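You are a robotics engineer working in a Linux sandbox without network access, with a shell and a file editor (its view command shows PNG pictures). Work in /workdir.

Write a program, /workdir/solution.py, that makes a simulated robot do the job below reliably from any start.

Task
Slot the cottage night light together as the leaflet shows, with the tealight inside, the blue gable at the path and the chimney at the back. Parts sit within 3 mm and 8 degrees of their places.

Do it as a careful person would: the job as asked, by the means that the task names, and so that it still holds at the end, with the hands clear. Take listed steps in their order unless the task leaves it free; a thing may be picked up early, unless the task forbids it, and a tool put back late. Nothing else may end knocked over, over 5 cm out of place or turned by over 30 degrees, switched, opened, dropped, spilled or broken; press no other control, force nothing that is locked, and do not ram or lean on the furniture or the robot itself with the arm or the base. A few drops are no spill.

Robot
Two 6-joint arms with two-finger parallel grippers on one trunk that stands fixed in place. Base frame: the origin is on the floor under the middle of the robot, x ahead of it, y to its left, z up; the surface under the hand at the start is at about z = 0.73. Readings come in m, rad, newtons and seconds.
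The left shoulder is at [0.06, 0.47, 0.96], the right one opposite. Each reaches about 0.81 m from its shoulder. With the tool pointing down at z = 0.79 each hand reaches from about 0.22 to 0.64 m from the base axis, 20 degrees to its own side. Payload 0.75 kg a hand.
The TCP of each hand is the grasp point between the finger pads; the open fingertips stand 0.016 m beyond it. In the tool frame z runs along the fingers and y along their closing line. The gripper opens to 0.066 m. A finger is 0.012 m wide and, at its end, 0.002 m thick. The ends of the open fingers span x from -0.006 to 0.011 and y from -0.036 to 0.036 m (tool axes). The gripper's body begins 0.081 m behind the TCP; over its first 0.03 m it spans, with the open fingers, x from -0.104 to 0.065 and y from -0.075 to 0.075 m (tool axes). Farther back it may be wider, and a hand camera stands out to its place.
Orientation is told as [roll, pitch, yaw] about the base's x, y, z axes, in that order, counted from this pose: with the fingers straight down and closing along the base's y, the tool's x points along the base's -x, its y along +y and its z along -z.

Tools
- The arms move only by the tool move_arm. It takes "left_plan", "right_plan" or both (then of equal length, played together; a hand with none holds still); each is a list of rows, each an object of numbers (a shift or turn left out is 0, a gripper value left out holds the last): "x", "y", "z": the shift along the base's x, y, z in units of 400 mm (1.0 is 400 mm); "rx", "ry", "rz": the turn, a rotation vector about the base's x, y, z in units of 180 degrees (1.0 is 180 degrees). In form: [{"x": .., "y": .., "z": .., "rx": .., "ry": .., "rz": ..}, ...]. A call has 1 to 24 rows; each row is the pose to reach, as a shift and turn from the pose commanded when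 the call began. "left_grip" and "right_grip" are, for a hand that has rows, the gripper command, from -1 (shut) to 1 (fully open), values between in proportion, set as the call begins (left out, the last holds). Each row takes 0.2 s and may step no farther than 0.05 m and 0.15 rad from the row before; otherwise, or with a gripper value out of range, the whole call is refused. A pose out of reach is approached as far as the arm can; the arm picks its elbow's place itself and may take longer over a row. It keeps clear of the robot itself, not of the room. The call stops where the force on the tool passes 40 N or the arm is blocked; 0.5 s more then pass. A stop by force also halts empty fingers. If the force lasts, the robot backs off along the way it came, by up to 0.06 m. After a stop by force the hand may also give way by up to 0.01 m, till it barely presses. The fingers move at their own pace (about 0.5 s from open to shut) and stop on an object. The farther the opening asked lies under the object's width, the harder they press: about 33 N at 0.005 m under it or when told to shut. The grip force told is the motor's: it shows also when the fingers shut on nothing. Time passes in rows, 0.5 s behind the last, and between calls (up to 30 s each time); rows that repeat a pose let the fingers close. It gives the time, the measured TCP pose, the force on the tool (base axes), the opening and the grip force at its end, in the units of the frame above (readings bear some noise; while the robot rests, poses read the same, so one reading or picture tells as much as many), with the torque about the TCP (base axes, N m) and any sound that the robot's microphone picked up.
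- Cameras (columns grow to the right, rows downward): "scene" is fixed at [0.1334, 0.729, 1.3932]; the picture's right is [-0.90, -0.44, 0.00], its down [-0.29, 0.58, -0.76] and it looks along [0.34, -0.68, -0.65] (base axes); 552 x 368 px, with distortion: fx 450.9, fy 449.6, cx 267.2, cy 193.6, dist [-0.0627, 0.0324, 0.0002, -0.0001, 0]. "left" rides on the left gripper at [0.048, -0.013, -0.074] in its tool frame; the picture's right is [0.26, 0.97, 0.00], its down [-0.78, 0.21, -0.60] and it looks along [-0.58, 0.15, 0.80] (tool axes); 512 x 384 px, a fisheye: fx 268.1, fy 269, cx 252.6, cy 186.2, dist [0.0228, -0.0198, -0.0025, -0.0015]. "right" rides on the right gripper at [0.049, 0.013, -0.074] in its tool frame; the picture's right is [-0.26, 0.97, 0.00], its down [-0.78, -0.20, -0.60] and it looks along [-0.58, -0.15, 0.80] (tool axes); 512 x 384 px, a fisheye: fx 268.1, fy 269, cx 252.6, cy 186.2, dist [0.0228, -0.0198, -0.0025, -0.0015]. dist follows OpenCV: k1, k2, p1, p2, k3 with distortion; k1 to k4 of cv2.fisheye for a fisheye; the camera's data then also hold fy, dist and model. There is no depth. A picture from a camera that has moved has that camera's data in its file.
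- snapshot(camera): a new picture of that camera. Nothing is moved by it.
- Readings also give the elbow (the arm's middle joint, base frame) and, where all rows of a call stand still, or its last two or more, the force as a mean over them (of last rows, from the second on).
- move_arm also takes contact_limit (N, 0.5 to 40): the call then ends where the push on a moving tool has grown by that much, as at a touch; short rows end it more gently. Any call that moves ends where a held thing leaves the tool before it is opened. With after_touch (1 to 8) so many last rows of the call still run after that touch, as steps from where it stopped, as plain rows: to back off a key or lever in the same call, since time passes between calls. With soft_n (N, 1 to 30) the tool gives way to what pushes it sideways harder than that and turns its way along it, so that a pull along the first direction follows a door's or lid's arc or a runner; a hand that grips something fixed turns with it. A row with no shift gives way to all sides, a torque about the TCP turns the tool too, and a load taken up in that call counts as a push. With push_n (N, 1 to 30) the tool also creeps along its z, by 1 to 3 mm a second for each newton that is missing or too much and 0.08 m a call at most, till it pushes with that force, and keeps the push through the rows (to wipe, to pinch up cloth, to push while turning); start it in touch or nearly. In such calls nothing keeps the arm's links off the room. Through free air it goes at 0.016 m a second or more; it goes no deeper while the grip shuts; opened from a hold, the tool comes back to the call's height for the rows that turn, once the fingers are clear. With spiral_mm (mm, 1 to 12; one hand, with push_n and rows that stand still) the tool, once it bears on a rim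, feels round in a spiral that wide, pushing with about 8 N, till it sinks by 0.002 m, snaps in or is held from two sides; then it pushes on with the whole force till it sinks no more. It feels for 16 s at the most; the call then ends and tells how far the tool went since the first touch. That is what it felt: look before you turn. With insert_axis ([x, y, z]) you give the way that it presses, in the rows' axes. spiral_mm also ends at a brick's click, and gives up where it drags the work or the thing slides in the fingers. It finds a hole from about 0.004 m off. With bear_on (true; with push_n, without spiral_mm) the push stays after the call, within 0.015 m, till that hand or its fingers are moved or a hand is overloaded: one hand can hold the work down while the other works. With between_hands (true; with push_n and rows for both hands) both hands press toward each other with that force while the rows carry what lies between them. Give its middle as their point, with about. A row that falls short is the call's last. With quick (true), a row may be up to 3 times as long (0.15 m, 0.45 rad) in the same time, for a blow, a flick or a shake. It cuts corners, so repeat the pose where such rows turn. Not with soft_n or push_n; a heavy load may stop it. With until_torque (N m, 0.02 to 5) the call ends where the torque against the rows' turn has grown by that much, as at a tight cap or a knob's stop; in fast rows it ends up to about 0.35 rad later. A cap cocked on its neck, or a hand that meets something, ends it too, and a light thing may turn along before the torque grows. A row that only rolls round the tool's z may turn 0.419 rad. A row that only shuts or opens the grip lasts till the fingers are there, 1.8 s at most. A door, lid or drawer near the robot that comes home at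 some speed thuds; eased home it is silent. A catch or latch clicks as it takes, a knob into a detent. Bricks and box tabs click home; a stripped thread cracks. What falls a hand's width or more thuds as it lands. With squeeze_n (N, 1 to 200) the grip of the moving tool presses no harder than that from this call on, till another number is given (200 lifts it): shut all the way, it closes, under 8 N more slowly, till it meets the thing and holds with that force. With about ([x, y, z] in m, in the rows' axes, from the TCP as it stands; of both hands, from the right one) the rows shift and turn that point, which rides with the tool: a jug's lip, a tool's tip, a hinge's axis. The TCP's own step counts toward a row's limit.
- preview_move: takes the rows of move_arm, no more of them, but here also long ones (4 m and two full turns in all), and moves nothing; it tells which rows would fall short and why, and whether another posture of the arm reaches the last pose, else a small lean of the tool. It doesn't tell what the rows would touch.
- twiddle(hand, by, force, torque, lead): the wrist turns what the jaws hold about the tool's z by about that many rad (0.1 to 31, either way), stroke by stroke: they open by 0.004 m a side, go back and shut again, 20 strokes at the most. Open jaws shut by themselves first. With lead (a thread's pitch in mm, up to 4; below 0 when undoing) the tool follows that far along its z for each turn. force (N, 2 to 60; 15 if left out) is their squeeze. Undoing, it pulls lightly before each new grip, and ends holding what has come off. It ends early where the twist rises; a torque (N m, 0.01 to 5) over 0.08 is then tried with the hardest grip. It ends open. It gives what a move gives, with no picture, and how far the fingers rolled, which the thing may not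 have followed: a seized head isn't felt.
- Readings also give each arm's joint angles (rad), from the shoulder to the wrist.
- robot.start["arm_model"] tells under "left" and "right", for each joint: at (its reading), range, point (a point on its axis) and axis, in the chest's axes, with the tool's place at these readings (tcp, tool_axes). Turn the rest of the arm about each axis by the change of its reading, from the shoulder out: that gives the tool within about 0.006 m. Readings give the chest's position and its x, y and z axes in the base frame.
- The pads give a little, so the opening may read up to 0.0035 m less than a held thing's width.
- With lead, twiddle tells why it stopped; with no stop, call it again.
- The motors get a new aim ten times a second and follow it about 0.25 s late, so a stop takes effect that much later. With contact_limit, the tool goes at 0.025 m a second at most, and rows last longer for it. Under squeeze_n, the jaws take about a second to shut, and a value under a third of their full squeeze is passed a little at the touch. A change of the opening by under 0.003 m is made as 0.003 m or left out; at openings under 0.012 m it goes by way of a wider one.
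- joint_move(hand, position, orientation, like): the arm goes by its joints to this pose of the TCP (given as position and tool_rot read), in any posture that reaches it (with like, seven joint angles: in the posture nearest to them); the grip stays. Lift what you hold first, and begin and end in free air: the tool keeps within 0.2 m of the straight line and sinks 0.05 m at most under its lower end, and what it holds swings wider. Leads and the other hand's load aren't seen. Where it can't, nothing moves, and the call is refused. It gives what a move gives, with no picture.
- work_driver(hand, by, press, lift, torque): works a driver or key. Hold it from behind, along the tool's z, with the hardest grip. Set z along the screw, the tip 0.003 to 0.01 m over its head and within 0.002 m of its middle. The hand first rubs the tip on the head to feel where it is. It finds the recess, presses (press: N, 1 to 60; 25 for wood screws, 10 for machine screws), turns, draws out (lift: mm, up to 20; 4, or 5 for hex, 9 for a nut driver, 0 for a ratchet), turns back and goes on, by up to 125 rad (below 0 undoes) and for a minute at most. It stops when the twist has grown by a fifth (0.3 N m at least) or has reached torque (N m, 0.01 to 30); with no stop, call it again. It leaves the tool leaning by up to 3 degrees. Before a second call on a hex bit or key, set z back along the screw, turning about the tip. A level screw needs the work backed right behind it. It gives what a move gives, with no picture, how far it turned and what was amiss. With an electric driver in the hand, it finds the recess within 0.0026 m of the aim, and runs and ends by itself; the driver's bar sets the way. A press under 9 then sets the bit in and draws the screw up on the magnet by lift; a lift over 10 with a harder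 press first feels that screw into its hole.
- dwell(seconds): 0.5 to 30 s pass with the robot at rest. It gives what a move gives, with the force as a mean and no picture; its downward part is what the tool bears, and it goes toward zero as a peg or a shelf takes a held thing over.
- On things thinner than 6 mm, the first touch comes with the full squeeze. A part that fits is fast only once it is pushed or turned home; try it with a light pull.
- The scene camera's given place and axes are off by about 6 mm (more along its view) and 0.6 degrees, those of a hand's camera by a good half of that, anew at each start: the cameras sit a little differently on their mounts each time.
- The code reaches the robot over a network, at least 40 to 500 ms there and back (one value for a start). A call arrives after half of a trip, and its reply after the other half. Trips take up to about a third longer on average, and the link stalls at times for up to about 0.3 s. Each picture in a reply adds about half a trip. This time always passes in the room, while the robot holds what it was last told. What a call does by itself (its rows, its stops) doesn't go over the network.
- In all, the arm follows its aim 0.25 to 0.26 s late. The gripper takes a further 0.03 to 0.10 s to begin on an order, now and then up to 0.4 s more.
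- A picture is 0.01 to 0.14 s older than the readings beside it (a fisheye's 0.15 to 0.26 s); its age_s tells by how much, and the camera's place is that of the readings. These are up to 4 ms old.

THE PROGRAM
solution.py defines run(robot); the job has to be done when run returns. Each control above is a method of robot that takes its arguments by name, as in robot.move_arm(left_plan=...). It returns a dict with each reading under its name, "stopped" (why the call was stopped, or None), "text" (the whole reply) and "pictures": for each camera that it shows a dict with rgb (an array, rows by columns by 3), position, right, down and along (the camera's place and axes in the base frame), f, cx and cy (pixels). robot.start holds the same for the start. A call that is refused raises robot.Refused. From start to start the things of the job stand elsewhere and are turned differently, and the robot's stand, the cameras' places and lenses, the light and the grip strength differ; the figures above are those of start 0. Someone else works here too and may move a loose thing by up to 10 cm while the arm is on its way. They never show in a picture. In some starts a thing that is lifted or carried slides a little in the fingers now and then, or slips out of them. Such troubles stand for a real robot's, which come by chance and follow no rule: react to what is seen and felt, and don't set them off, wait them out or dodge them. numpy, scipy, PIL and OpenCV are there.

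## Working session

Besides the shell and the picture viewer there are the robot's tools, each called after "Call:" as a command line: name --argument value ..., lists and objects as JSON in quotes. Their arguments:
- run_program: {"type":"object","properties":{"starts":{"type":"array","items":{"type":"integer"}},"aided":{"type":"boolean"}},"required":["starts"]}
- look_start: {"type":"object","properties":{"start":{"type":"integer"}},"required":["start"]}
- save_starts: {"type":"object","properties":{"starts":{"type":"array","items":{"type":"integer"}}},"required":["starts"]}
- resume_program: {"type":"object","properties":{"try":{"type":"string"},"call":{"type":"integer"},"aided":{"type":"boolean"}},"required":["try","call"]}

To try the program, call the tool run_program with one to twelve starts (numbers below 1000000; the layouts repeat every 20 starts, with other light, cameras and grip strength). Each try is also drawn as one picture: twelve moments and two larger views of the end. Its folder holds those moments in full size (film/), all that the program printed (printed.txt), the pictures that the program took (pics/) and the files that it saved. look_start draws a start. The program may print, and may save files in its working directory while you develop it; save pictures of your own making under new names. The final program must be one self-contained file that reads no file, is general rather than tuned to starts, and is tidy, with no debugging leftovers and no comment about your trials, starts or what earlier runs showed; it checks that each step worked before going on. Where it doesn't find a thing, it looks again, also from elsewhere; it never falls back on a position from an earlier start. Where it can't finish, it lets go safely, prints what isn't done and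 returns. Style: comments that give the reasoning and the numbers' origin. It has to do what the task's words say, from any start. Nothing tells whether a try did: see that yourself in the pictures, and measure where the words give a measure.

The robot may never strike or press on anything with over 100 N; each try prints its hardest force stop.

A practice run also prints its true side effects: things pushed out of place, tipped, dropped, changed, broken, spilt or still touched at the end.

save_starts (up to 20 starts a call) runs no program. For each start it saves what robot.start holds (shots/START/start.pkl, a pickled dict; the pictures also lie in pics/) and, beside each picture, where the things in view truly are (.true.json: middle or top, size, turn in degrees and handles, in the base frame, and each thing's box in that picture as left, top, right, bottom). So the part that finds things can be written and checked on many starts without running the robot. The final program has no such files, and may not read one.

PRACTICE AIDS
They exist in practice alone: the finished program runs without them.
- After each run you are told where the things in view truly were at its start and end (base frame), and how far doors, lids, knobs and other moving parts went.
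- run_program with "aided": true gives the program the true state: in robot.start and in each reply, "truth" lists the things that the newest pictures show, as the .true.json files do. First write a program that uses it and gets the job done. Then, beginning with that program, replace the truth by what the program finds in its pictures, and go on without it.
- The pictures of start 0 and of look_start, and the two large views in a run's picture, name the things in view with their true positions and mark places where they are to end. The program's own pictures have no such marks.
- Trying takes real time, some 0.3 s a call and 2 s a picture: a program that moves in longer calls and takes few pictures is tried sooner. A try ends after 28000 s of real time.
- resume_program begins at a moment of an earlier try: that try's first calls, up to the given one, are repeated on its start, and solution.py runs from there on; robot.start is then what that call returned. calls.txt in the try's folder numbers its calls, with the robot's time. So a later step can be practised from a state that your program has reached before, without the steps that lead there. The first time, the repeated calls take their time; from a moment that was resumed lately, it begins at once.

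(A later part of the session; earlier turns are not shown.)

```bash
cd /workdir; cat src/00_head.py src/10_shapes.py src/12_parts.py src/15_belief.py
```

```text
"""Slots the cottage night light together."""

from itertools import chain, islice, product

import cv2
import numpy as np
from scipy.spatial import ConvexHull
from scipy.spatial.transform import Rotation

MM = 0.001
DEG = np.pi / 180
UP = np.array([0.0, 0.0, 1.0])


# ---------------------------------------------------------------------------------------------
# Poses: 4 x 4 matrices
# ---------------------------------------------------------------------------------------------

def pose(place=(0, 0, 0), turn=None):
    T = np.eye(4)
    T[:3, 3] = place
    if turn is not None:
        T[:3, :3] = turn
    return T


def rot(vector):
    return cv2.Rodrigues(np.asarray(vector, float))[0]


def rot_vector(R):
    return Rotation.from_matrix(R).as_rotvec()


def nudge(six):
    """The pose of a shift (first three numbers) and a rotation vector (last three)."""
    return pose(six[:3], rot(six[3:6]))


def as_six(T):
    return np.r_[T[:3, 3], rot_vector(T[:3, :3])]


def flat(x=0.0, y=0.0, z=0.0, yaw=0.0):
    return pose((x, y, z), rot((0, 0, yaw)))


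def inv(T):
    return pose(-T[:3, :3].T @ T[:3, 3], T[:3, :3].T)


def adjoint(T):
    """Turns a small shift and turn in T's own axes into a twist (shift at the origin, turn) outside."""
    R = T[:3, :3]
    return np.block([[R, np.cross(T[:3, 3], R.T).T], [np.zeros((3, 3)), R]])


def between(A, B, share):
    """The pose that lies this share of the way from A to B."""
    turn = rot(rot_vector(B[:3, :3] @ A[:3, :3].T) * share)
    return pose(A[:3, 3] + share * (B[:3, 3] - A[:3, 3]), turn @ A[:3, :3])


def apart(A, B):
    """Distance and angle between two poses."""
    return norm(A[:3, 3] - B[:3, 3]), norm(rot_vector(A[:3, :3].T @ B[:3, :3]))


def carry(T, points):
    """The points under the pose T, or under each of several poses."""
    shift = T[:3, 3] if T.ndim == 2 else T[..., None, :3, 3]
    return np.asarray(points, float) @ np.swapaxes(T[..., :3, :3], -1, -2) + shift


def shifted(T, by):
    """T moved along the axes of the frame that it is given in."""
    return pose(by) @ T


def yaw_of(T):
    return np.arctan2(T[1, 0], T[0, 0])


def tilt_of(T):
    return np.arccos(np.clip(T[2, 2], -1, 1))


def wrap(angle):
    return (angle + np.pi) % (2 * np.pi) - np.pi


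def unit(v):
    v = np.asarray(v, float)
    return v / (np.linalg.norm(v, axis=-1, keepdims=True) + 1e-12)


def norm(v):
    return np.linalg.norm(v, axis=-1)


def swing(a, b):
    """The least rotation that turns the direction a into b."""
    axis = np.cross(unit(a), unit(b))
    return rot(unit(axis) * np.arctan2(norm(axis), unit(a) @ unit(b)))


def spread(x, y, z, about_x, about_y, about_z):
    """Six standard deviations, given in millimetres and degrees."""
    return np.array([x * MM, y * MM, z * MM, about_x * DEG, about_y * DEG, about_z * DEG])


# ---------------------------------------------------------------------------------------------
# Shapes: solids that know their edges and what they hide
# ---------------------------------------------------------------------------------------------

# Surfaces, as the mean and the spread of ln(red/green) and ln(blue/green) once the table is made
# neutral. HOLE and GRIP are only known to be dark, ANY stands for what lies behind an outline.
WOOD, PLY, BURNT, BLUE, GREEN, RED, CLAY, WHITE, BLACK, SLATE, STONE, AMBER, FLAME, HOLE, GRIP, ANY = range(16)
TINTS = np.array([
    (0.12, -0.36, 0.07, 0.13), (0.08, -0.30, 0.08, 0.13), (0.22, -0.12, 0.14, 0.14),
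    (-0.38, 0.36, 0.16, 0.14), (-0.50, -0.36, 0.22, 0.20), (1.00, 0.02, 0.30, 0.14),
    (0.42, -0.36, 0.14, 0.18), (0.00, 0.03, 0.06, 0.08), (0.00, 0.05, 0.15, 0.15),
    (-0.09, 0.15, 0.06, 0.08), (0.27, -0.25, 0.10, 0.12), (0.25, -0.85, 0.14, 0.35),
    (0.14, -0.58, 0.10, 0.20), (0.0, 0.0, 9.0, 9.0), (0.00, 0.04, 0.10, 0.12), (0.0, 0.0, 9.0, 9.0)])
# Rank of brightness; surfaces two ranks apart always show which of them is the darker.
SHADES = np.array([4, 3, 1, 2, 2, 2, 2, 5, 0, 2, 2, 3, 4, 0, 0, np.nan])
BEARINGS = unit([way for way in product((-1, 0, 1), repeat=3) if any(way)])


class Shape:
    """Edges, cut into short pieces, and the volumes that can hide them. Built in millimetres."""

    PIECE = 2.0  # about three pixels at the working distance of 0.18 m

    def __init__(self):
        self.edges = []
        self.volumes = []
        self.corners = np.zeros((0, 3))
        self.bounds = []  # for each volume some directions, and how far it reaches along each
        self.probes = np.zeros((0, 3))  # points on the volumes' hulls, at most 7 mm apart along any edge

    def edge(self, a, b, faces, smooth=False):
        """faces: twice (outward normal, way into the face, its width, its surface)."""
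        self.edges.append(np.r_[a, b, smooth, np.hstack(faces[0]), np.hstack(faces[1])])

    def volume(self, points, inside):
        points = np.array(points, float)
        self.volumes.append((points.min(0), points.max(0), inside))
        self.corners = np.vstack([self.corners, points * MM])
        hull = ConvexHull(points)
        ways = np.vstack([BEARINGS, unit(np.unique(hull.equations[:, :3].round(3), axis=0))])
        self.bounds.append((ways, (points * MM @ ways.T).max(0)))
        probes = np.vstack([points[hull.vertices]] + [np.linspace(a, b, int(norm(a - b) / 3) + 2) for face in points[hull.simplices]
                                                      for a, b in zip(face, np.roll(face, 1, 0))])
        self.probes = np.vstack([self.probes, probes[np.unique(np.floor(probes / 4), axis=0, return_index=True)[1]] * MM])

    def prism(self, outline, y0, y1, cap, rim, breadth=15.0, pieces=()):
        """A counter-clockwise outline in x and z, drawn out from y0 to y1. A hollow one may give its convex pieces."""
        p = np.array([(x, 0, z) for x, z in outline], float)
        way = unit(np.roll(p, -1, 0) - p)
        length = norm(np.roll(p, -1, 0) - p)
        out = np.c_[way[:, 2], 0 * length, -way[:, 0]]
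        for i in range(len(p)):
            for y, side in ((y0, -1), (y1, 1)):
                self.edge(p[i] + (0, y, 0), p[(i + 1) % len(p)] + (0, y, 0),
                          [((0, side, 0), -out[i], breadth, cap), (out[i], (0, -side, 0), y1 - y0, rim)])
            self.edge(p[i] + (0, y0, 0), p[i] + (0, y1, 0),
                      [(out[i], way[i], length[i], rim), (out[i - 1], -way[i - 1], length[i - 1], rim)])
        for piece in pieces:
            self.block([(x, y, z) for x, z in piece for y in (y0, y1)])
        if pieces:
            return self
        low = p.min(0)[::2] - 1
        mask = np.zeros(((p.max(0)[::2] - low + 2) * 5).astype(int)[::-1], np.uint8)
        cv2.fillPoly(mask, [np.round((p[:, ::2] - low) * 5).astype(np.int32)], 1)
        mask = cv2.erode(mask, np.ones((5, 5), np.uint8)) > 0

        def inside(q):
            ij = np.clip(np.round((q[..., ::2] - low) * 5).astype(int), 0, np.array(mask.shape[::-1]) - 1)
            return mask[ij[..., 1], ij[..., 0]]
        self.volume(np.vstack([p + (0, y0, 0), p + (0, y1, 0)]), inside)
        return self

    def lathe(self, profile, at=(0, 0, 0), sides=32):
        """(radius, z, surface of the next stretch), from the foot's axis outward and up."""
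        angles = np.arange(sides + 1) * 2 * np.pi / sides
        spoke = np.c_[np.cos(angles), np.sin(angles), 0 * angles]
        middle, chord = unit(spoke[1:] + spoke[:-1]), unit(spoke[1:] - spoke[:-1])
        up = np.array([0.0, 0, 1])
        rz = np.array([q[:2] for q in profile], float)
        way, length = unit(np.diff(rz, axis=0)), norm(np.diff(rz, axis=0))
        ring = rz[:, None, :1] * spoke + rz[:, None, 1:] * up + at
        for i in range(len(way)):
            out, along = way[i, 1] * middle - way[i, 0] * up, way[i, 0] * middle + way[i, 1] * up
            surface = profile[i][2]
            for k in range(sides):
                if abs(way[i, 1]) > 0.1:
                    self.edge(ring[i, k], ring[i + 1, k], [(out[k], chord[k], np.inf, surface),
                                                           (out[k - 1], -chord[k - 1], np.inf, surface)], True)
                if i:
                    before = profile[i - 1][2]
                    smooth = way[i] @ way[i - 1] > 0.6 and surface == before
                    self.edge(ring[i, k], ring[i, k + 1], [
                        (out[k], along[k], np.inf if smooth else length[i], surface),
                        (way[i - 1, 1] * middle[k] - way[i - 1, 0] * up,
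                         -way[i - 1, 0] * middle[k] - way[i - 1, 1] * up,
                         np.inf if smooth else length[i - 1], before)], smooth)
        rising = rz[:np.argmax(rz[:, 1]) + 1]

        def inside(q):
            q = q - at
            return np.hypot(q[..., 0], q[..., 1]) < np.interp(q[..., 2], rising[:, 1], rising[:, 0]) - 0.4
        self.volume(ring[:, :-1:2].reshape(-1, 3), inside)
        return self

    def block(self, points, surface=None):
        """The convex hull of some points; without a surface it only hides and obstructs."""
        points = np.array(points, float)
        hull = ConvexHull(points)
        planes = hull.equations
        for i, corners in enumerate(hull.simplices if surface is not None else ()):
            for j in hull.neighbors[i]:
                if i < j and planes[i, :3] @ planes[j, :3] < 0.995:
                    a, b = points[np.intersect1d(corners, hull.simplices[j])]
                    faces = []
                    for k in (i, j):
                        way = unit(np.cross(planes[k, :3], b - a))
                        reach = (points[np.abs(points @ planes[k, :3] + planes[k, 3]) < 0.3] - a) @ way
                        reach = reach[np.argmax(np.abs(reach))]
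                        faces.append((planes[k, :3], way * np.sign(reach), abs(reach), surface))
                    self.edge(a, b, faces)
        planes = np.unique(planes.round(4), axis=0)
        self.volume(points, lambda q: (q @ planes[:, :3].T + planes[:, 3]).max(-1) < -0.3)
        return self

    def mark(self, points, normal, surface, around):
        """A convex patch on a face: a slot's mouth, a window or a painted spot."""
        points = np.array(points, float)
        for a, b in zip(points, np.roll(points, -1, 0)):
            way = unit(np.cross(normal, b - a))
            way *= np.sign((points.mean(0) - a) @ way)
            self.edge(a, b, [(normal, -way, 15.0, around), (normal, way, ((points - a) @ way).max(), surface)])
        return self

    def done(self):
        edges = np.array(self.edges).reshape(-1, 23)
        counts = np.ceil(norm(edges[:, 3:6] - edges[:, :3]) / self.PIECE).astype(int)
        edges = np.repeat(edges, counts, 0)
        part = np.concatenate([(np.arange(n) + 0.5) / n for n in counts] + [[]])[:, None]
        self.points = (edges[:, :3] + part * (edges[:, 3:6] - edges[:, :3])) * MM
        self.spans = (edges[:, 3:6] - edges[:, :3]) / np.repeat(counts, counts)[:, None] * MM
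        self.smooth = edges[:, 6] > 0
        faces = edges[:, 7:].reshape(-1, 2, 8)
        self.normals, self.ways = faces[..., :3], faces[..., 3:6]
        self.widths, self.surfaces = faces[..., 6] * MM, faces[..., 7].astype(int)
        self.middle = (self.corners.min(0) + self.corners.max(0)) / 2
        self.radius = norm(self.corners - self.middle).max()
        return self

    def distance(self, points):
        """How far the points (own frame) are from the shape at least; negative inside."""
        return np.min([(points @ ways.T - reach).max(-1) for ways, reach in self.bounds], axis=0)

    def hides(self, points, eye):
        """Which of the points the shape hides from the eye, all in the shape's own frame."""
        points = points / MM
        way = eye / MM - points
        length = norm(way)
        way = way / length[:, None] + 1e-9
        hidden = np.zeros(len(points), bool)
        for low, high, inside in self.volumes:
            if (eye / MM > low).all() and (eye / MM < high).all() and inside(eye / MM):
                continue  # the camera's own case
            a, b = (low + 0.25 - points) / way, (high - 0.25 - points) / way
            enter, leave = np.minimum(a, b).max(1).clip(0), np.minimum(np.maximum(a, b).min(1), length)
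            k = np.nonzero((leave > enter) & ~hidden)[0]
            if len(k):
                t = enter[k, None] + (leave - enter)[k, None] * np.linspace(0.01, 0.99, 24)
                hidden[k] = inside(points[k, None] + t[..., None] * way[k, None]).any(1)
        return hidden


NEAR = 0.05  # wider gaps aren't told apart


def clearance(these, those):
    """The least gap between two groups of solids, each solid a shape and its pose."""
    least = NEAR
    for b, B in those:
        outside = inv(B)
        for a, A in these:
            T = outside @ A
            if b.distance(carry(T, a.middle)) - a.radius < least:
                for one, other, T in ((a, b, T), (b, a, inv(T))):
                    points = carry(T, one.probes)
                    points = points[norm(points - other.middle) < other.radius + least]
                    least = other.distance(points).min(initial=least)
    return least


def oblong(x, y, half_x, half_y):
    return [(x + i * half_x, y + j * half_y) for i, j in ((-1, -1), (1, -1), (1, 1), (-1, 1))]


def oval(x, y, half_x, half_y, sides=24):
    return [(x + half_x * np.cos(a), y + half_y * np.sin(a)) for a in np.arange(sides) * 2 * np.pi / sides]


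def box(xs, ys, zs):
    return [(x, y, z) for x in xs for y in ys for z in zs]


def mirrored(half):
    """A whole outline from its right half, which is given from the bottom up."""
    return list(half) + [(-x, z) for x, z in half[::-1] if x > 0]



# ---------------------------------------------------------------------------------------------
# The kit, in millimetres, as measured in close pictures. A panel's frame has x along it, y through
# it and z up from the edge that it stands on. The base's frame lies on its top, the path toward -y.
# ---------------------------------------------------------------------------------------------

PITCH = 0.82  # rise over run of gables and roof
TIERS = [(24, 0), (13, 20), (19, 20), (9, 40), (14.2, 40)]
GABLE_SLOTS, RECESS, SNOWMAN_HOLE = ((0, -10), (0, 54)), (0, 22), (-75, -30)
TREE_SLOTS, FENCE_SLOTS = ((-88, 25), (88, 25)), ((-65, -65), (65, -65))
SLOT = 2.3  # half the width of every slot, for 4 mm plywood
BASE_HEIGHT, RACK_HEIGHT = 16 * MM, 12 * MM
RACK_HOLE = np.array([75, -70, 0]) * MM  # for the snowman, in the right rack


def level(points, z=0):
    return [(x, y, z) for x, y in points]


def base_shape():
    shape = Shape().block(box((-120, 120), (-80, 80), (-16, 0)), WOOD)
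    holes = [oblong(*at, half, SLOT) for slots, half in ((GABLE_SLOTS, 20.3), (TREE_SLOTS, 12.3), (FENCE_SLOTS, 18.3))
             for at in slots]
    for hole in holes + [oval(*RECESS, 19.4, 19.4, 48), oval(*SNOWMAN_HOLE, 6.6, 6.6)]:
        shape.mark(level(hole), UP, HOLE, WOOD)
    for stone in ((-2.3, -24.4), (2.2, -39.2), (-2.4, -53.9), (2.2, -68.5)):
        shape.mark(level(oval(*stone, 8.3, 5.8)), UP, STONE, WOOD)
    return shape.done()


def rack_shape():
    return Shape().block(box((-120, 120), (-140, 140), (-12, 0)), SLATE).done()


def tab(half):
    return [(half - 1.4, -9.5), (half, -8), (half, 0)]


def panel(half_outline, paint, windows=(), patches=()):
    """windows: x, z and half the size of a window of four panes."""
    shape = Shape().prism(mirrored(half_outline), -2, 2, paint, BURNT)
    panes = [oblong(x + i * (half + 0.9) / 2, z + j * (half + 0.9) / 2, (half - 0.9) / 2, (half - 0.9) / 2)
             for x, z, half in windows for i in (-1, 1) for j in (-1, 1)]
    for side in (-1, 1):
        for patch in panes + list(patches):
            shape.mark([(x, 2 * side, z) for x, z in patch], (0, side, 0), AMBER, paint)
    return shape.done()


def gable_shape(door):
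    outline = tab(20) + [(46, 0), (46, 50.3), (39.5, 55.6), (38.35, 54), (38.35, 26), (33.65, 26), (33.65, 58),
                         (32.5, 61.3), (0, 88)]
    if door:
        return panel(outline, BLUE, [(0, 58.2, 5.2)])
    return panel(outline, PLY, [(-15, 28, 6.3), (15, 28, 6.3)])


def wall_shape():
    return panel([(28.45, 0), (29.65, 2.5), (29.65, 26.3), (34.35, 26.3), (34.35, 2.5), (35.55, 0), (44, 0), (44, 52)],
                 PLY, [(-13, 28, 6.25), (13, 28, 6.25)])


def tabbed_shape():
    return panel(tab(12) + TIERS + [(5, 59.5), (2.35, 56.5), (2.35, 30)], GREEN)


def pointed_shape():
    return panel([(2.35, 30), (2.35, 2.8), (3.6, 0)] + TIERS + [(0, 71)], GREEN)


def fence_shape():
    pickets = [(x + dx, z) for x in (25, 12.5)
               for dx, z in ((4.7, 23.2), (0, 28.4), (-4.7, 23.2), (-4.7, 16.2), (-7.8, 16.2))]
    return panel(tab(18) + [(29.7, 0)] + pickets + [(4.7, 23.2), (0, 28.4)], WHITE)


PEG = (0, 32.5, 16.5)  # its foot, in the roof's frame: y along the ridge, from the peak of the underside


def roof_shape():
    slope, bar = [(0, 0), (54.1, -44.4), (56.1, -42), (5.4, -0.4)], oblong(0, 8.25, 5.4, 8.25)
    shape = Shape().prism(mirrored(slope + [(5.4, 16.5)]), -50, 50, RED, RED, 3, [slope, [(-x, z) for x, z in slope], bar])
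    return shape.lathe([(3.6, 0, RED), (3.6, 9.6, RED), (3, 10.5, RED), (0, 10.5, RED)], PEG, 16).done()


def tealight_shape():
    shape = Shape().lathe([(0, 0, WHITE), (18.2, 0, WHITE), (19, 1.4, WHITE), (19, 23, WHITE), (0, 23, WHITE)])
    return shape.lathe([(2.6, 23, FLAME), (4.5, 29, FLAME), (3.5, 33.7, FLAME), (0, 41.4, FLAME)], sides=12).done()


def pot_shape():
    shape = Shape().lathe([(0, 0, CLAY), (8.8, 0, CLAY), (8.8, 23, CLAY), (10.6, 23, CLAY), (10.6, 27, CLAY), (0, 27, CLAY)])
    for z, side in ((0, -1), (27, 1)):
        shape.mark(level(oval(0, 0, 4.2, 4.2, 16), z), (0, 0, side), HOLE, CLAY)
    return shape.done()


def snowman_shape():
    """Its frame lies under its body; the peg hangs below."""
    return Shape().lathe([(0, -10, WHITE), (5.1, -10, WHITE), (6.3, -8.5, WHITE), (6.3, 0, WHITE), (9, 0, WHITE),
                          (11.2, 3.4, WHITE), (11.2, 12.5, WHITE), (7, 18.2, RED), (7, 20.8, WHITE), (6.5, 21.5, WHITE),
                          (6.5, 32, BLACK), (8, 32, BLACK), (8, 33.4, BLACK), (5, 33.4, BLACK), (5, 41, BLACK),
                          (0, 41, BLACK)], sides=24).done()


def finger_shape(side):
    """In the tool's frame with the grip shut: a wedge that is thinnest at its tip, and its knuckle."""
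    wedge = box((-0.7, 9.3), (0.1, 1.6), (15,)) + box((-25.9, 23.85), (7, 31), (-56,))
    knuckle = [(x, y, z) for x, z in oval(16, -57, 13, 14, 8) + [(-26, -54), (-24, -85), (22, -85)] for y in (5.5, 30)]
    return Shape().block(np.array(wedge) * (1, side, 1), GRIP).block(np.array(knuckle) * (1, side, 1)).done()


def solid(*boxes):
    shape = Shape()
    for sides in boxes:
        shape.block(box(*sides))
    return shape.done()


def housing_shape():
    """The fingers' rail, the cameras on both sides of it, and the wrist, in the tool's frame."""
    return solid(((-22, 22), (-75, 75), (-112, -81)), ((-104, -45), (-32, 32), (-150, -100)),
                 ((25, 65), (-28, 28), (-102, -66)), ((-45, 30), (-32, 32), (-225, -112)))


# ---------------------------------------------------------------------------------------------
# Belief: one Kalman filter holds the errors of both arms, of their cameras and of all things
# ---------------------------------------------------------------------------------------------

class Belief:
    def __init__(self):
        self.frames = []
        self.covariance = np.zeros((0, 0))

    def root(self):
        """A matrix that turns independent unit errors into errors of all the frames."""
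        values, vectors = np.linalg.eigh(self.covariance)
        return vectors[:, values > 1e-11] * np.sqrt(values[values > 1e-11])

    def correct(self, change, covariance):
        for frame in self.frames:
            frame.absorb(change[frame.slot])
        self.covariance = covariance

    def observe(self, frame, seen, camera, doubt):
        """The camera, taken to be where it is believed, saw the frame at the pose seen."""
        slope = adjoint(inv(frame.pose())) @ (frame.twists() - camera.twists())
        gain = self.covariance @ slope.T @ np.linalg.inv(slope @ self.covariance @ slope.T + np.diag(doubt ** 2))
        self.correct(gain @ as_six(inv(frame.pose()) @ seen), self.covariance - gain @ slope @ self.covariance)

    def saved(self):
        return self.covariance.copy(), [dict(vars(frame)) for frame in self.frames]

    def restore(self, saved):
        self.covariance = saved[0].copy()
        for frame, fields in zip(self.frames, saved[1]):
            vars(frame).update(fields)


class Frame:
    """A pose in its parent's frame, with six errors in the belief: a shift and a turn in its own axes."""

    def __init__(self, belief, parent=None, local=np.eye(4), doubt=np.zeros(6)):
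        self.belief = belief
        self.slot = slice(len(belief.covariance), len(belief.covariance) + 6)
        belief.frames.append(self)
        belief.covariance = np.pad(belief.covariance, (0, 6))
        self.attach(parent, local, doubt)

    def attach(self, parent, local, doubt):
        self.parent, self.local = parent, local
        self.fade(0)
        self.loosen(doubt)

    def fade(self, kept):
        self.belief.covariance[self.slot] *= kept
        self.belief.covariance[:, self.slot] *= kept

    def loosen(self, doubt, axes=None):
        """Adds doubt, in the frame's own axes or in those of another pose in the room."""
        root = np.diag(doubt) if axes is None else adjoint(inv(self.pose()) @ axes) * doubt
        self.belief.covariance[self.slot, self.slot] += root @ root.T

    def absorb(self, change):
        self.local = self.local @ nudge(change)

    def pose(self, change=None):
        local = self.local if change is None else self.local @ nudge(change[self.slot])
        return local if self.parent is None else self.parent.pose(change) @ local

    def twists(self, change=None):
        """How the frame moves in the room with each error of the belief."""
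        twists = np.zeros((6, len(self.belief.covariance))) if self.parent is None else self.parent.twists(change)
        twists[:, self.slot] = adjoint(self.pose(change))
        return twists

    def doubt(self, other):
        """The standard deviations of this frame's pose against another's, in its own axes."""
        slope = adjoint(inv(self.pose())) @ (self.twists() - other.twists())
        return np.sqrt(np.diag(slope @ self.belief.covariance @ slope.T).clip(0))


class Body(Frame):
    """A frame with a shape. It hides and obstructs only while its place is known."""

    def __init__(self, belief, name, shape, parent=None):
        super().__init__(belief, parent)
        self.name, self.shape, self.known = name, shape, parent is not None

    def middle(self):
        return carry(self.pose(), self.shape.middle)
```

```bash
cd /workdir; cat src/20_vision.py src/35_kit.py
```

```text
# ---------------------------------------------------------------------------------------------
# Vision: shapes are fitted to the edges in the hand cameras' pictures
# ---------------------------------------------------------------------------------------------

def sample(image, uv):
    """The image at these pixel places, of any leading shape."""
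    flat_uv = uv.reshape(len(uv), -1, 2).astype(np.float32)
    values = cv2.remap(image, flat_uv, None, cv2.INTER_LINEAR, borderMode=cv2.BORDER_REPLICATE)
    return values.reshape(uv.shape[:-1] + image.shape[2:])


def tint(rgb):
    logs = np.log(rgb + 8.0)  # the 8 keeps the grain of dark pixels from passing for colour
    return logs[..., ::2] - logs[..., 1:2]


def likeness(tints, surfaces):
    """0 to 1: how well these tints go with these surfaces."""
    known = TINTS[surfaces]
    return np.exp(-0.5 * (((tints - known[..., :2]) / known[..., 2:]) ** 2).sum(-1))


def table_tint(rgb):
    """The commonest tint among the light pixels is that of the grey table."""
    small = cv2.blur(rgb.astype(np.float32), (5, 5))[::3, ::3].reshape(-1, 3)
    tints = tint(small[(small.max(1) < 250) & (small[:, 1] > np.percentile(small[:, 1], 55))])
    middle = np.array([0.0, -0.05])
    for width in (0.08, 0.05, 0.03, 0.03, 0.03):
        weights = np.exp(-0.5 * (norm(tints - middle) / width) ** 2) + 1e-12
        middle = weights @ tints / weights.sum()
    return middle


def hidden(points, eye, screens):
    """Which points the screens, each a shape and its pose, hide from the eye."""
    result = np.zeros(len(points), bool)
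    sight = unit(points - eye)
    for shape, T in screens:
        middle = carry(T, shape.middle) - eye
        k = np.nonzero(~result & (middle @ middle - (sight @ middle) ** 2 < shape.radius ** 2))[0]
        if len(k):
            result[k] = shape.hides(carry(inv(T), points[k]), carry(inv(T), eye))
    return result


class Lens:
    """OpenCV's fisheye."""

    def __init__(self, data):
        self.focal = np.array([data["f"], data["fy"]])
        self.centre = np.array([data["cx"], data["cy"]])
        self.bend = np.asarray(data["dist"], float)
        self.size = np.array(data["rgb"].shape[1::-1])

    def pixels(self, points):
        across = np.hypot(points[..., 0], points[..., 1]) + 1e-12
        angle = np.arctan2(across, points[..., 2]).clip(0, 1.3)
        scale = angle * (1 + angle ** 2 * np.polyval(self.bend[::-1], angle ** 2)) / across
        return points[..., :2] * scale[..., None] * self.focal + self.centre

    def shows(self, points, screens=(), border=4):
        """Which points lie in the picture and behind no screen, all in the camera's frame."""
        uv = self.pixels(points)
        seen = (uv > border).all(1) & (uv < self.size - 1 - border).all(1)
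        seen &= norm((uv - self.centre) / self.focal) < 0.98  # farther out the lens goes black
        seen[seen] = ~hidden(points[seen], np.zeros(3), screens)
        return seen


class Picture:
    """A picture with its colour cast taken out, and the frame of the camera that took it."""

    def __init__(self, rgb, cast, lens, camera):
        self.rgb = (rgb * np.exp([-cast[0], 0, -cast[1]])).astype(np.float32)
        self.lens, self.camera = lens, camera


class Edges:
    """The visible pieces of one shape's edges, and the steps in the picture that may be theirs."""

    def __init__(self, picture, shape, T, screens):
        self.picture = picture
        lens = picture.lens
        sight = inv(T)[:3, 3] - shape.points
        distance = norm(sight)
        facing = np.einsum("nij,nj->ni", shape.normals, sight) / distance[:, None]
        with np.errstate(invalid="ignore"):
            wide = shape.widths * facing * lens.focal[0] / distance[:, None]  # in pixels
        front = facing > 0
        k = np.nonzero(np.where(shape.smooth, front[:, 0] != front[:, 1], front.any(1)))[0]
        k = k[lens.shows(carry(T, shape.points[k]), screens)]
        # Side a is the face that shows wider; side b is the other face, or what lies behind.
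        a = np.argmax(np.where(front[k], wide[k], -1), axis=1)
        wide_a, wide_b = wide[k, a], np.where(front[k, 1 - a], wide[k, 1 - a], np.inf)
        surfaces = np.c_[shape.surfaces[k, a], np.where(front[k, 1 - a] & (wide_b > 0.7), shape.surfaces[k, 1 - a], ANY)]
        points = carry(T, shape.points[k])
        uv = lens.pixels(points)
        along = lens.pixels(points + shape.spans[k] @ T[:3, :3].T) - uv
        inward = lens.pixels(points + shape.ways[k, a] @ T[:3, :3].T * 1e-4) - uv
        across = unit(along)[:, ::-1] * (1, -1)
        across *= np.where((across * inward).sum(1) > 0, -1, 1)[:, None]
        # A face that shows narrower than two pixels melts into its neighbours.
        keep = (wide_a > 2) & ((wide_b > 2) | (wide_b <= 0.7)) & (norm(along) > 0.5)
        self.index, self.uv, self.across, self.surfaces = k[keep], uv[keep], across[keep], surfaces[keep]
        self.weights = np.minimum(norm(along[keep]) / 3, 1)
        # Faces of one paint may be lit alike, so their crease need not show.
        self.telling = self.weights * (self.surfaces[:, 0] != self.surfaces[:, 1])
        points = points[keep]
        pull = np.stack([((lens.pixels(points + step) - self.uv) * self.across).sum(1)
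                         for step in np.eye(3) * 1e-5], axis=1) / 1e-5
        self.by_twist = np.hstack([pull, np.cross(points, pull)])  # pixels across, for a twist in the camera's frame

    def search(self, reach):
        """Keeps for each piece the three likeliest steps within reach (pixels) across it."""
        steps = np.arange(-np.ceil(reach) - 2.5, np.ceil(reach) + 2.6, 0.5)
        line = self.uv[:, None] + steps[:, None] * self.across[:, None]
        along = self.across[:, None, ::-1] * (1, -1)
        colours = sum(sample(self.picture.rgb, line + k * along) for k in (-1, 0, 1)) / 3
        slope = norm(colours[:, 2:] - colours[:, :-2])[:, 2:-2] + norm(colours[:, 4:] - colours[:, :-4])[:, 1:-1] / 2
        before, here, after = slope[:, :-2], slope[:, 1:-1], slope[:, 2:]
        side_a, side_b = colours[:, :-8], colours[:, 8:]
        strength = here / (colours[:, 4:-4].mean(-1) + 30)
        score = strength ** 2 / (strength ** 2 + 0.15 ** 2) * ((here > before) & (here >= after))
        inner, outer = self.surfaces.T[:, :, None]
        score *= (0.03 + 0.97 * likeness(tint(side_a), inner) ** 0.5) * (0.03 + 0.97 * likeness(tint(side_b), outer) ** 0.5)
        # An outline seldom has the same strong paint behind it; such a step is rather a crease.
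        score *= 1 - 0.7 * ((outer == ANY) & np.isin(inner, (RED, GREEN, BLUE, CLAY))) * likeness(tint(side_b), inner) ** 0.5
        rank = SHADES[inner] - SHADES[outer]
        lighter = np.where(np.isin(inner, (GRIP, BLACK)) & (outer == ANY), -1, np.where(np.abs(rank) >= 2, np.sign(rank), 0))
        score *= np.where((side_a - side_b).sum(-1) * lighter < 0, 0.03, 1)
        peak = steps[4:-4] + 0.25 * ((before - after) / np.minimum(before - 2 * here + after, -1e-6)).clip(-1, 1)
        best = np.argsort(-score, axis=1)[:, :3]
        self.offsets, self.scores = np.take_along_axis(peak, best, 1), np.take_along_axis(score, best, 1)


class Fit:
    """Finds the change of the belief that lays the wanted bodies' edges on the pictures' edges.

    It works on x, the errors counted in their standard deviations. The belief stays as it is until
    accept() is called. With a seed above 0 the search begins at a random place within the doubt.
    """

    STRAY = 0.08  # a step that scores less than this is as likely to be clutter
    ENOUGH = 0.5  # of a body's edges have to be found; clutter alone gives up to about 0.35

    def __init__(self, pictures, wanted, seed=0):
        self.pictures, self.wanted, self.belief = pictures, wanted, wanted[0].belief
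        self.root = self.belief.root()
        self.random = np.random.default_rng(seed)
        self.x = self.random.normal(size=self.root.shape[1]) * (0.8 if seed else 0)
        self.information = np.eye(len(self.x))
        self.hits = np.zeros(0, bool)
        for step, size in ((self.sweep, 1), (self.sweep, 0.3), (self.polish, 1.2), (self.polish, 0.6)):
            if not self.linearise(size if step == self.sweep else 0):
                break
            step(size)

    def linearise(self, share):
        change = self.root @ self.x
        poses = {body: body.pose(change) for body in self.belief.frames
                 if isinstance(body, Body) and (body.known or body in self.wanted)}
        self.found, slopes = [], []
        for picture in self.pictures:
            view = inv(picture.camera.pose(change))
            screens = [(body.shape, view @ T) for body, T in poses.items()]
            for body in self.wanted:
                edges = Edges(picture, body.shape, view @ poses[body], screens)
                if len(edges.uv):
                    twists = adjoint(view) @ (body.twists(change) - picture.camera.twists(change))
                    slopes.append(edges.by_twist @ (twists @ self.root))
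                    edges.search(np.clip(2.5 * share * np.percentile(norm(slopes[-1]), 80), 3, 24))
                    self.found.append((body, edges))
        if self.found:
            self.slope = np.vstack(slopes)  # pixels for each standard deviation
            self.offsets, self.scores, self.weights = (np.concatenate([getattr(edges, field) for _, edges in self.found])
                                                       for field in ("offsets", "scores", "weights"))
        return self.found

    def sweep(self, share):
        """Tries many x at once and draws them together, so that a wrong edge can't trap the fit."""
        k = self.random.permutation(len(self.slope))[:400]
        _, sizes, ways = np.linalg.svd(self.slope[k] / np.sqrt(len(k)), full_matrices=False)
        ways = ways[:min(10, np.sum(sizes * share > 0.35))]  # the few ways in which the doubt shows
        if not len(ways):
            return
        slope, offsets, scores = (a.astype(np.float32) for a in (self.slope[k] @ ways.T, self.offsets[k], self.scores[k]))
        weights = self.weights[k] * len(self.slope) / len(k)
        middle, root = np.zeros(len(ways)), np.eye(len(ways)) * share
        for _ in range(7):
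            tries = middle + self.random.normal(size=(300, len(middle))) @ root.T
            tries[0] = middle
            blur = max(1.0, 0.35 * np.median(norm(slope @ root)))
            miss = ((tries @ slope.T).astype(np.float32)[..., None] - offsets) / np.float32(blur)
            merit = (scores / (1 + miss * miss)).max(-1) @ weights / 2 - 0.5 * ((tries + ways @ self.x) ** 2).sum(1)
            best = tries[np.argsort(-merit)[:30]]
            middle = best.mean(0)
            root = np.linalg.cholesky(0.75 * np.atleast_2d(np.cov(best.T)) + 0.25 * root @ root.T)
        self.x += middle @ ways

    def polish(self, blur):
        """Least squares on the steps near the edges, each weighted by how likely it is the right one."""
        move = np.zeros(len(self.x))
        for _ in range(6):
            miss = self.offsets - (self.slope @ move)[:, None]
            trust = self.scores * np.exp(-0.5 * (miss / blur) ** 2)
            trust /= trust.sum(1, keepdims=True) + self.STRAY
            # Neighbouring pieces share their errors, so each counts as good to one pixel only.
            self.information = self.slope.T @ ((self.weights * trust.sum(1))[:, None] * self.slope) + np.eye(len(move))
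            move += np.linalg.solve(self.information, self.slope.T @ (self.weights * (trust * miss).sum(1)) - move - self.x)
        self.x += move
        self.hits = (self.scores * (np.abs(miss) < 1.0)).max(1) > 0.15

    def count(self, body, paint=None):
        """How many pieces of the body's edges, or of those of one paint, were found, and how many should show."""
        found = total = first = 0
        for other, edges in self.found:
            if other is body:
                weights = edges.telling if paint is None else edges.telling * (edges.surfaces == paint).any(1)
                found += weights @ self.hits[first:first + len(edges.uv)]
                total += weights.sum()
            first += len(edges.uv)
        return found, total

    def support(self, body, paint=None):
        """The share of the body's edges that were found; a few pieces alone don't count for much."""
        found, total = self.count(body, paint)
        return found / (total + 4)

    def misses(self, body):
        return self.count(body)[1] > 12 and self.support(body) < self.ENOUGH

    def merit(self):
        return sum(2 * found - total for found, total in map(self.count, self.wanted)) - 0.5 * self.x @ self.x

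    def accept(self):
        self.belief.correct(self.root @ self.x, self.root @ np.linalg.solve(self.information, self.root.T))


# ---------------------------------------------------------------------------------------------
# The things of the job: how they look, how they may lie, how they are held and where they go
# ---------------------------------------------------------------------------------------------

PINCH = np.array([2.5, 0, 13]) * MM  # where the fingertips meet, in the tool's frame
X, Y = np.eye(3)[:2]
HALF_TURN = flat(yaw=np.pi)
SPINS = np.array([flat(yaw=angle) for angle in np.arange(24) * 15 * DEG])
LEANS = range(-44, 45, 4)


def at(x, y, z=0.0, degrees=0.0):
    return flat(x * MM, y * MM, z * MM, degrees * DEG)


class Grasp:
    """A tool pose in a thing's frame, the thing's width there, and the opening with which the fingers come and go.

    A makeshift grasp is for picking up a fallen part or passing it between the hands, not for slotting it in.
    """

    def __init__(self, tool, width, opening, makeshift):
        self.tool, self.width, self.opening, self.makeshift = tool, width, opening, makeshift


def grasps_at(point, closing, width, leans, way=-UP, play=10, makeshift=False, spins=(np.eye(4),)):
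    """Grasps that pinch a point (mm), pointing that way but for a lean of so many degrees, either way round."""
    grasps = []
    for spin, lean, side in product(spins, leans, (-1, 1)):
        axis = rot(closing * lean * DEG) @ way
        turn = np.c_[np.cross(side * closing, axis), side * closing, axis]
        # A leaning fingertip dips with its corner, so the pinch is drawn back by as much.
        tool = pose(np.array(point) * MM - 0.005 * abs(np.sin(lean * DEG)) * way - turn @ PINCH, turn)
        grasps.append(Grasp(spin @ tool, width * MM, (width + play) * MM, makeshift))
    return grasps


class Thing(Body):
    """paints: its colours. downs: the own directions that point down as it rests, the usual one first.
    twins: the poses in which it looks the same. seat: its place on the base. gates: the heights
    above that (mm) at which it has to find its way into a hole or onto its mates."""

    def __init__(self, belief, name, shape, paints, downs=(-UP,), twins=(np.eye(4), HALF_TURN), grasps=(),
                 seat=None, gates=(0,), mates=()):
        super().__init__(belief, name, shape)
        self.paints, self.downs, self.twins = paints, unit(downs), np.array(twins)
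        self.grasps, self.seat, self.mates = grasps, seat, mates
        self.gates, self.entry = np.multiply(gates, MM), gates[0] * MM
        self.round = len(twins) > 2
        self.double = None  # a pose in which it looks nearly the same
        self.home = None  # a panel's rack, and its place there
        self.racked = self.seated = False
        self.failures = 0


def flat_part(belief, name, shape, paint, seat, grasps, edges, faces, gates=(9.5,), mates=()):
    """A panel. As a makeshift it is pinched across its edges (x, z, closing line, width) or on its faces (x, z)."""
    grasps = list(grasps)
    for (x, z, closing, width), side in product(edges, (-1, 1)):
        grasps += grasps_at((x, 1.5 * side, z), closing, width, (-12, 0, 12), -side * Y, 7, True)
    for x, z in faces:
        grasps += grasps_at((x, 0, z), Y, 4, range(0, 360, 20), makeshift=True)
    return Thing(belief, name, shape, [paint], (Y, -Y), grasps=grasps, seat=seat, gates=gates, mates=mates)


def round_part(belief, name, shape, paints, downs, seat, waist, foot, entry, mates=()):
    """It is held by its waist and, as a makeshift, by its foot; each is a height and the width there."""
    grasps = grasps_at((0, 0, waist[0]), Y, waist[1], range(0, 131, 10), spins=SPINS)
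    grasps += grasps_at((0, 0, foot[0]), Y, foot[1], range(-105, 1, 15), UP, makeshift=True, spins=SPINS)
    return Thing(belief, name, shape, paints, downs, SPINS, grasps, seat, (entry,), mates)


def make_kit(belief):
    """The base, the two racks, and the parts in the leaflet's order."""
    def upright(*points):
        return [grasp for x, z in points for grasp in grasps_at((x, 0, z), Y, 4, LEANS)]

    # The base is too wide for the grip, so it is pinched between its edge and the recess or a fence slot.
    holds = grasps_at((0, 60.5, -4), Y, 39.2, LEANS, play=12)
    holds += [grasp for x, _ in FENCE_SLOTS for grasp in grasps_at((x, -73.7, -3), Y, 12.7, LEANS, play=2.6)]
    base = Thing(belief, "base", base_shape(), [WOOD], grasps=holds)
    racks = [Thing(belief, name, rack_shape(), [SLATE]) for name in ("left rack", "right rack")]

    tealight = round_part(belief, "tealight", tealight_shape(), [WHITE, FLAME], (-UP, X, (1, 0, 1.03)),
                          at(*RECESS, -10), (16, 38), (7, 38), 10)
    gables = [flat_part(belief, name, gable_shape(paint == BLUE), paint, at(*slot), upright((0, 62)), [(0, -7.5, X, 40)], [(0, 3)])
              for name, paint, slot in zip(("blue gable", "window gable"), (BLUE, PLY), GABLE_SLOTS)]
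    walls = [flat_part(belief, "side wall", wall_shape(), PLY, at(x, RECESS[1], 0, 90), upright((0, 33)),
                       [(24, 26, UP, 52), (-24, 26, UP, 52)], [(22, 10), (-22, 10)], (58, 26), gables)
             for x in (-36, 36)]

    eaves = [grasp for side in (-1, 1) for grasp in grasps_at(
        (44 * side, 0, -34), unit((PITCH * side, 0, 1)), 3.1, range(-90, 91, 15), unit((-side, 0, PITCH)), makeshift=True)]
    roof = Thing(belief, "roof", roof_shape(), [RED], (-UP, (1, 0, 0.87), (-1, 0, 0.87), Y, -Y), [np.eye(4)],
                 grasps_at((0, 0, 4), X, 10.8, range(-56, 57, 8)) + eaves, at(*RECESS, 88), (12,), gables + walls)
    pot = round_part(belief, "chimney pot", pot_shape(), [CLAY], (-UP, (1, 0, -0.08), UP),
                     roof.seat @ at(*PEG), (19, 21.2), (7, 17.6), 10.5, [roof])
    roof.double, pot.double = HALF_TURN, pose((0, 0, 27 * MM), rot(np.pi * X))

    tabbed = [flat_part(belief, "tabbed tree half", tabbed_shape(), GREEN, at(*slot), upright((0, 24), (0, 42)),
                        [(0, -7.5, X, 24)], [(0, 0)])
              for slot in TREE_SLOTS]
    # A pointed half is held beside its middle, where the prongs of the other half won't meet the fingers.
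    beside = [grasp for side in (-1, 1) for grasp in grasps_at((12 * side, 0, 21), side * Y, 4, range(20, 51, 6))]
    pointed = [flat_part(belief, "pointed tree half", pointed_shape(), GREEN, at(*slot, 0, 90), beside,
                         [(0, 0, X, 48)], [(13, 7), (-13, 7), (0, 48)], (59.5, 30), [mate])
               for slot, mate in zip(TREE_SLOTS, tabbed)]
    snowman = round_part(belief, "snowman", snowman_shape(), [WHITE, BLACK], (-UP, (1, 0, 0.08), UP),
                         at(*SNOWMAN_HOLE), (6, 22.4), (-7, 12.6), 10)
    fences = [flat_part(belief, "fence", fence_shape(), WHITE, at(*slot), upright((0, 14), (-12.5, 14), (12.5, 14)),
                        [(0, -7.5, X, 36)], [(21, 7), (-21, 7)])
              for slot in FENCE_SLOTS[::-1]]

    # At first the panels stand in their racks, in slots 8 mm deep.
    for pair, y, z in ((gables, 96, 1.5), (walls, 29, -8), (tabbed, -34, 1.5), (fences, -96, 1.5)):
        for part, x in zip(pair, (-60, 60)):
            part.home, part.racked = (racks[0], at(x, y, z)), True
    for part, y in zip(pointed, (30, 95)):
        part.home, part.racked = (racks[1], at(75, y, -8)), True
    return base, racks, [tealight, *gables, *walls, roof, pot, *tabbed, *pointed, snowman, *fences]
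```

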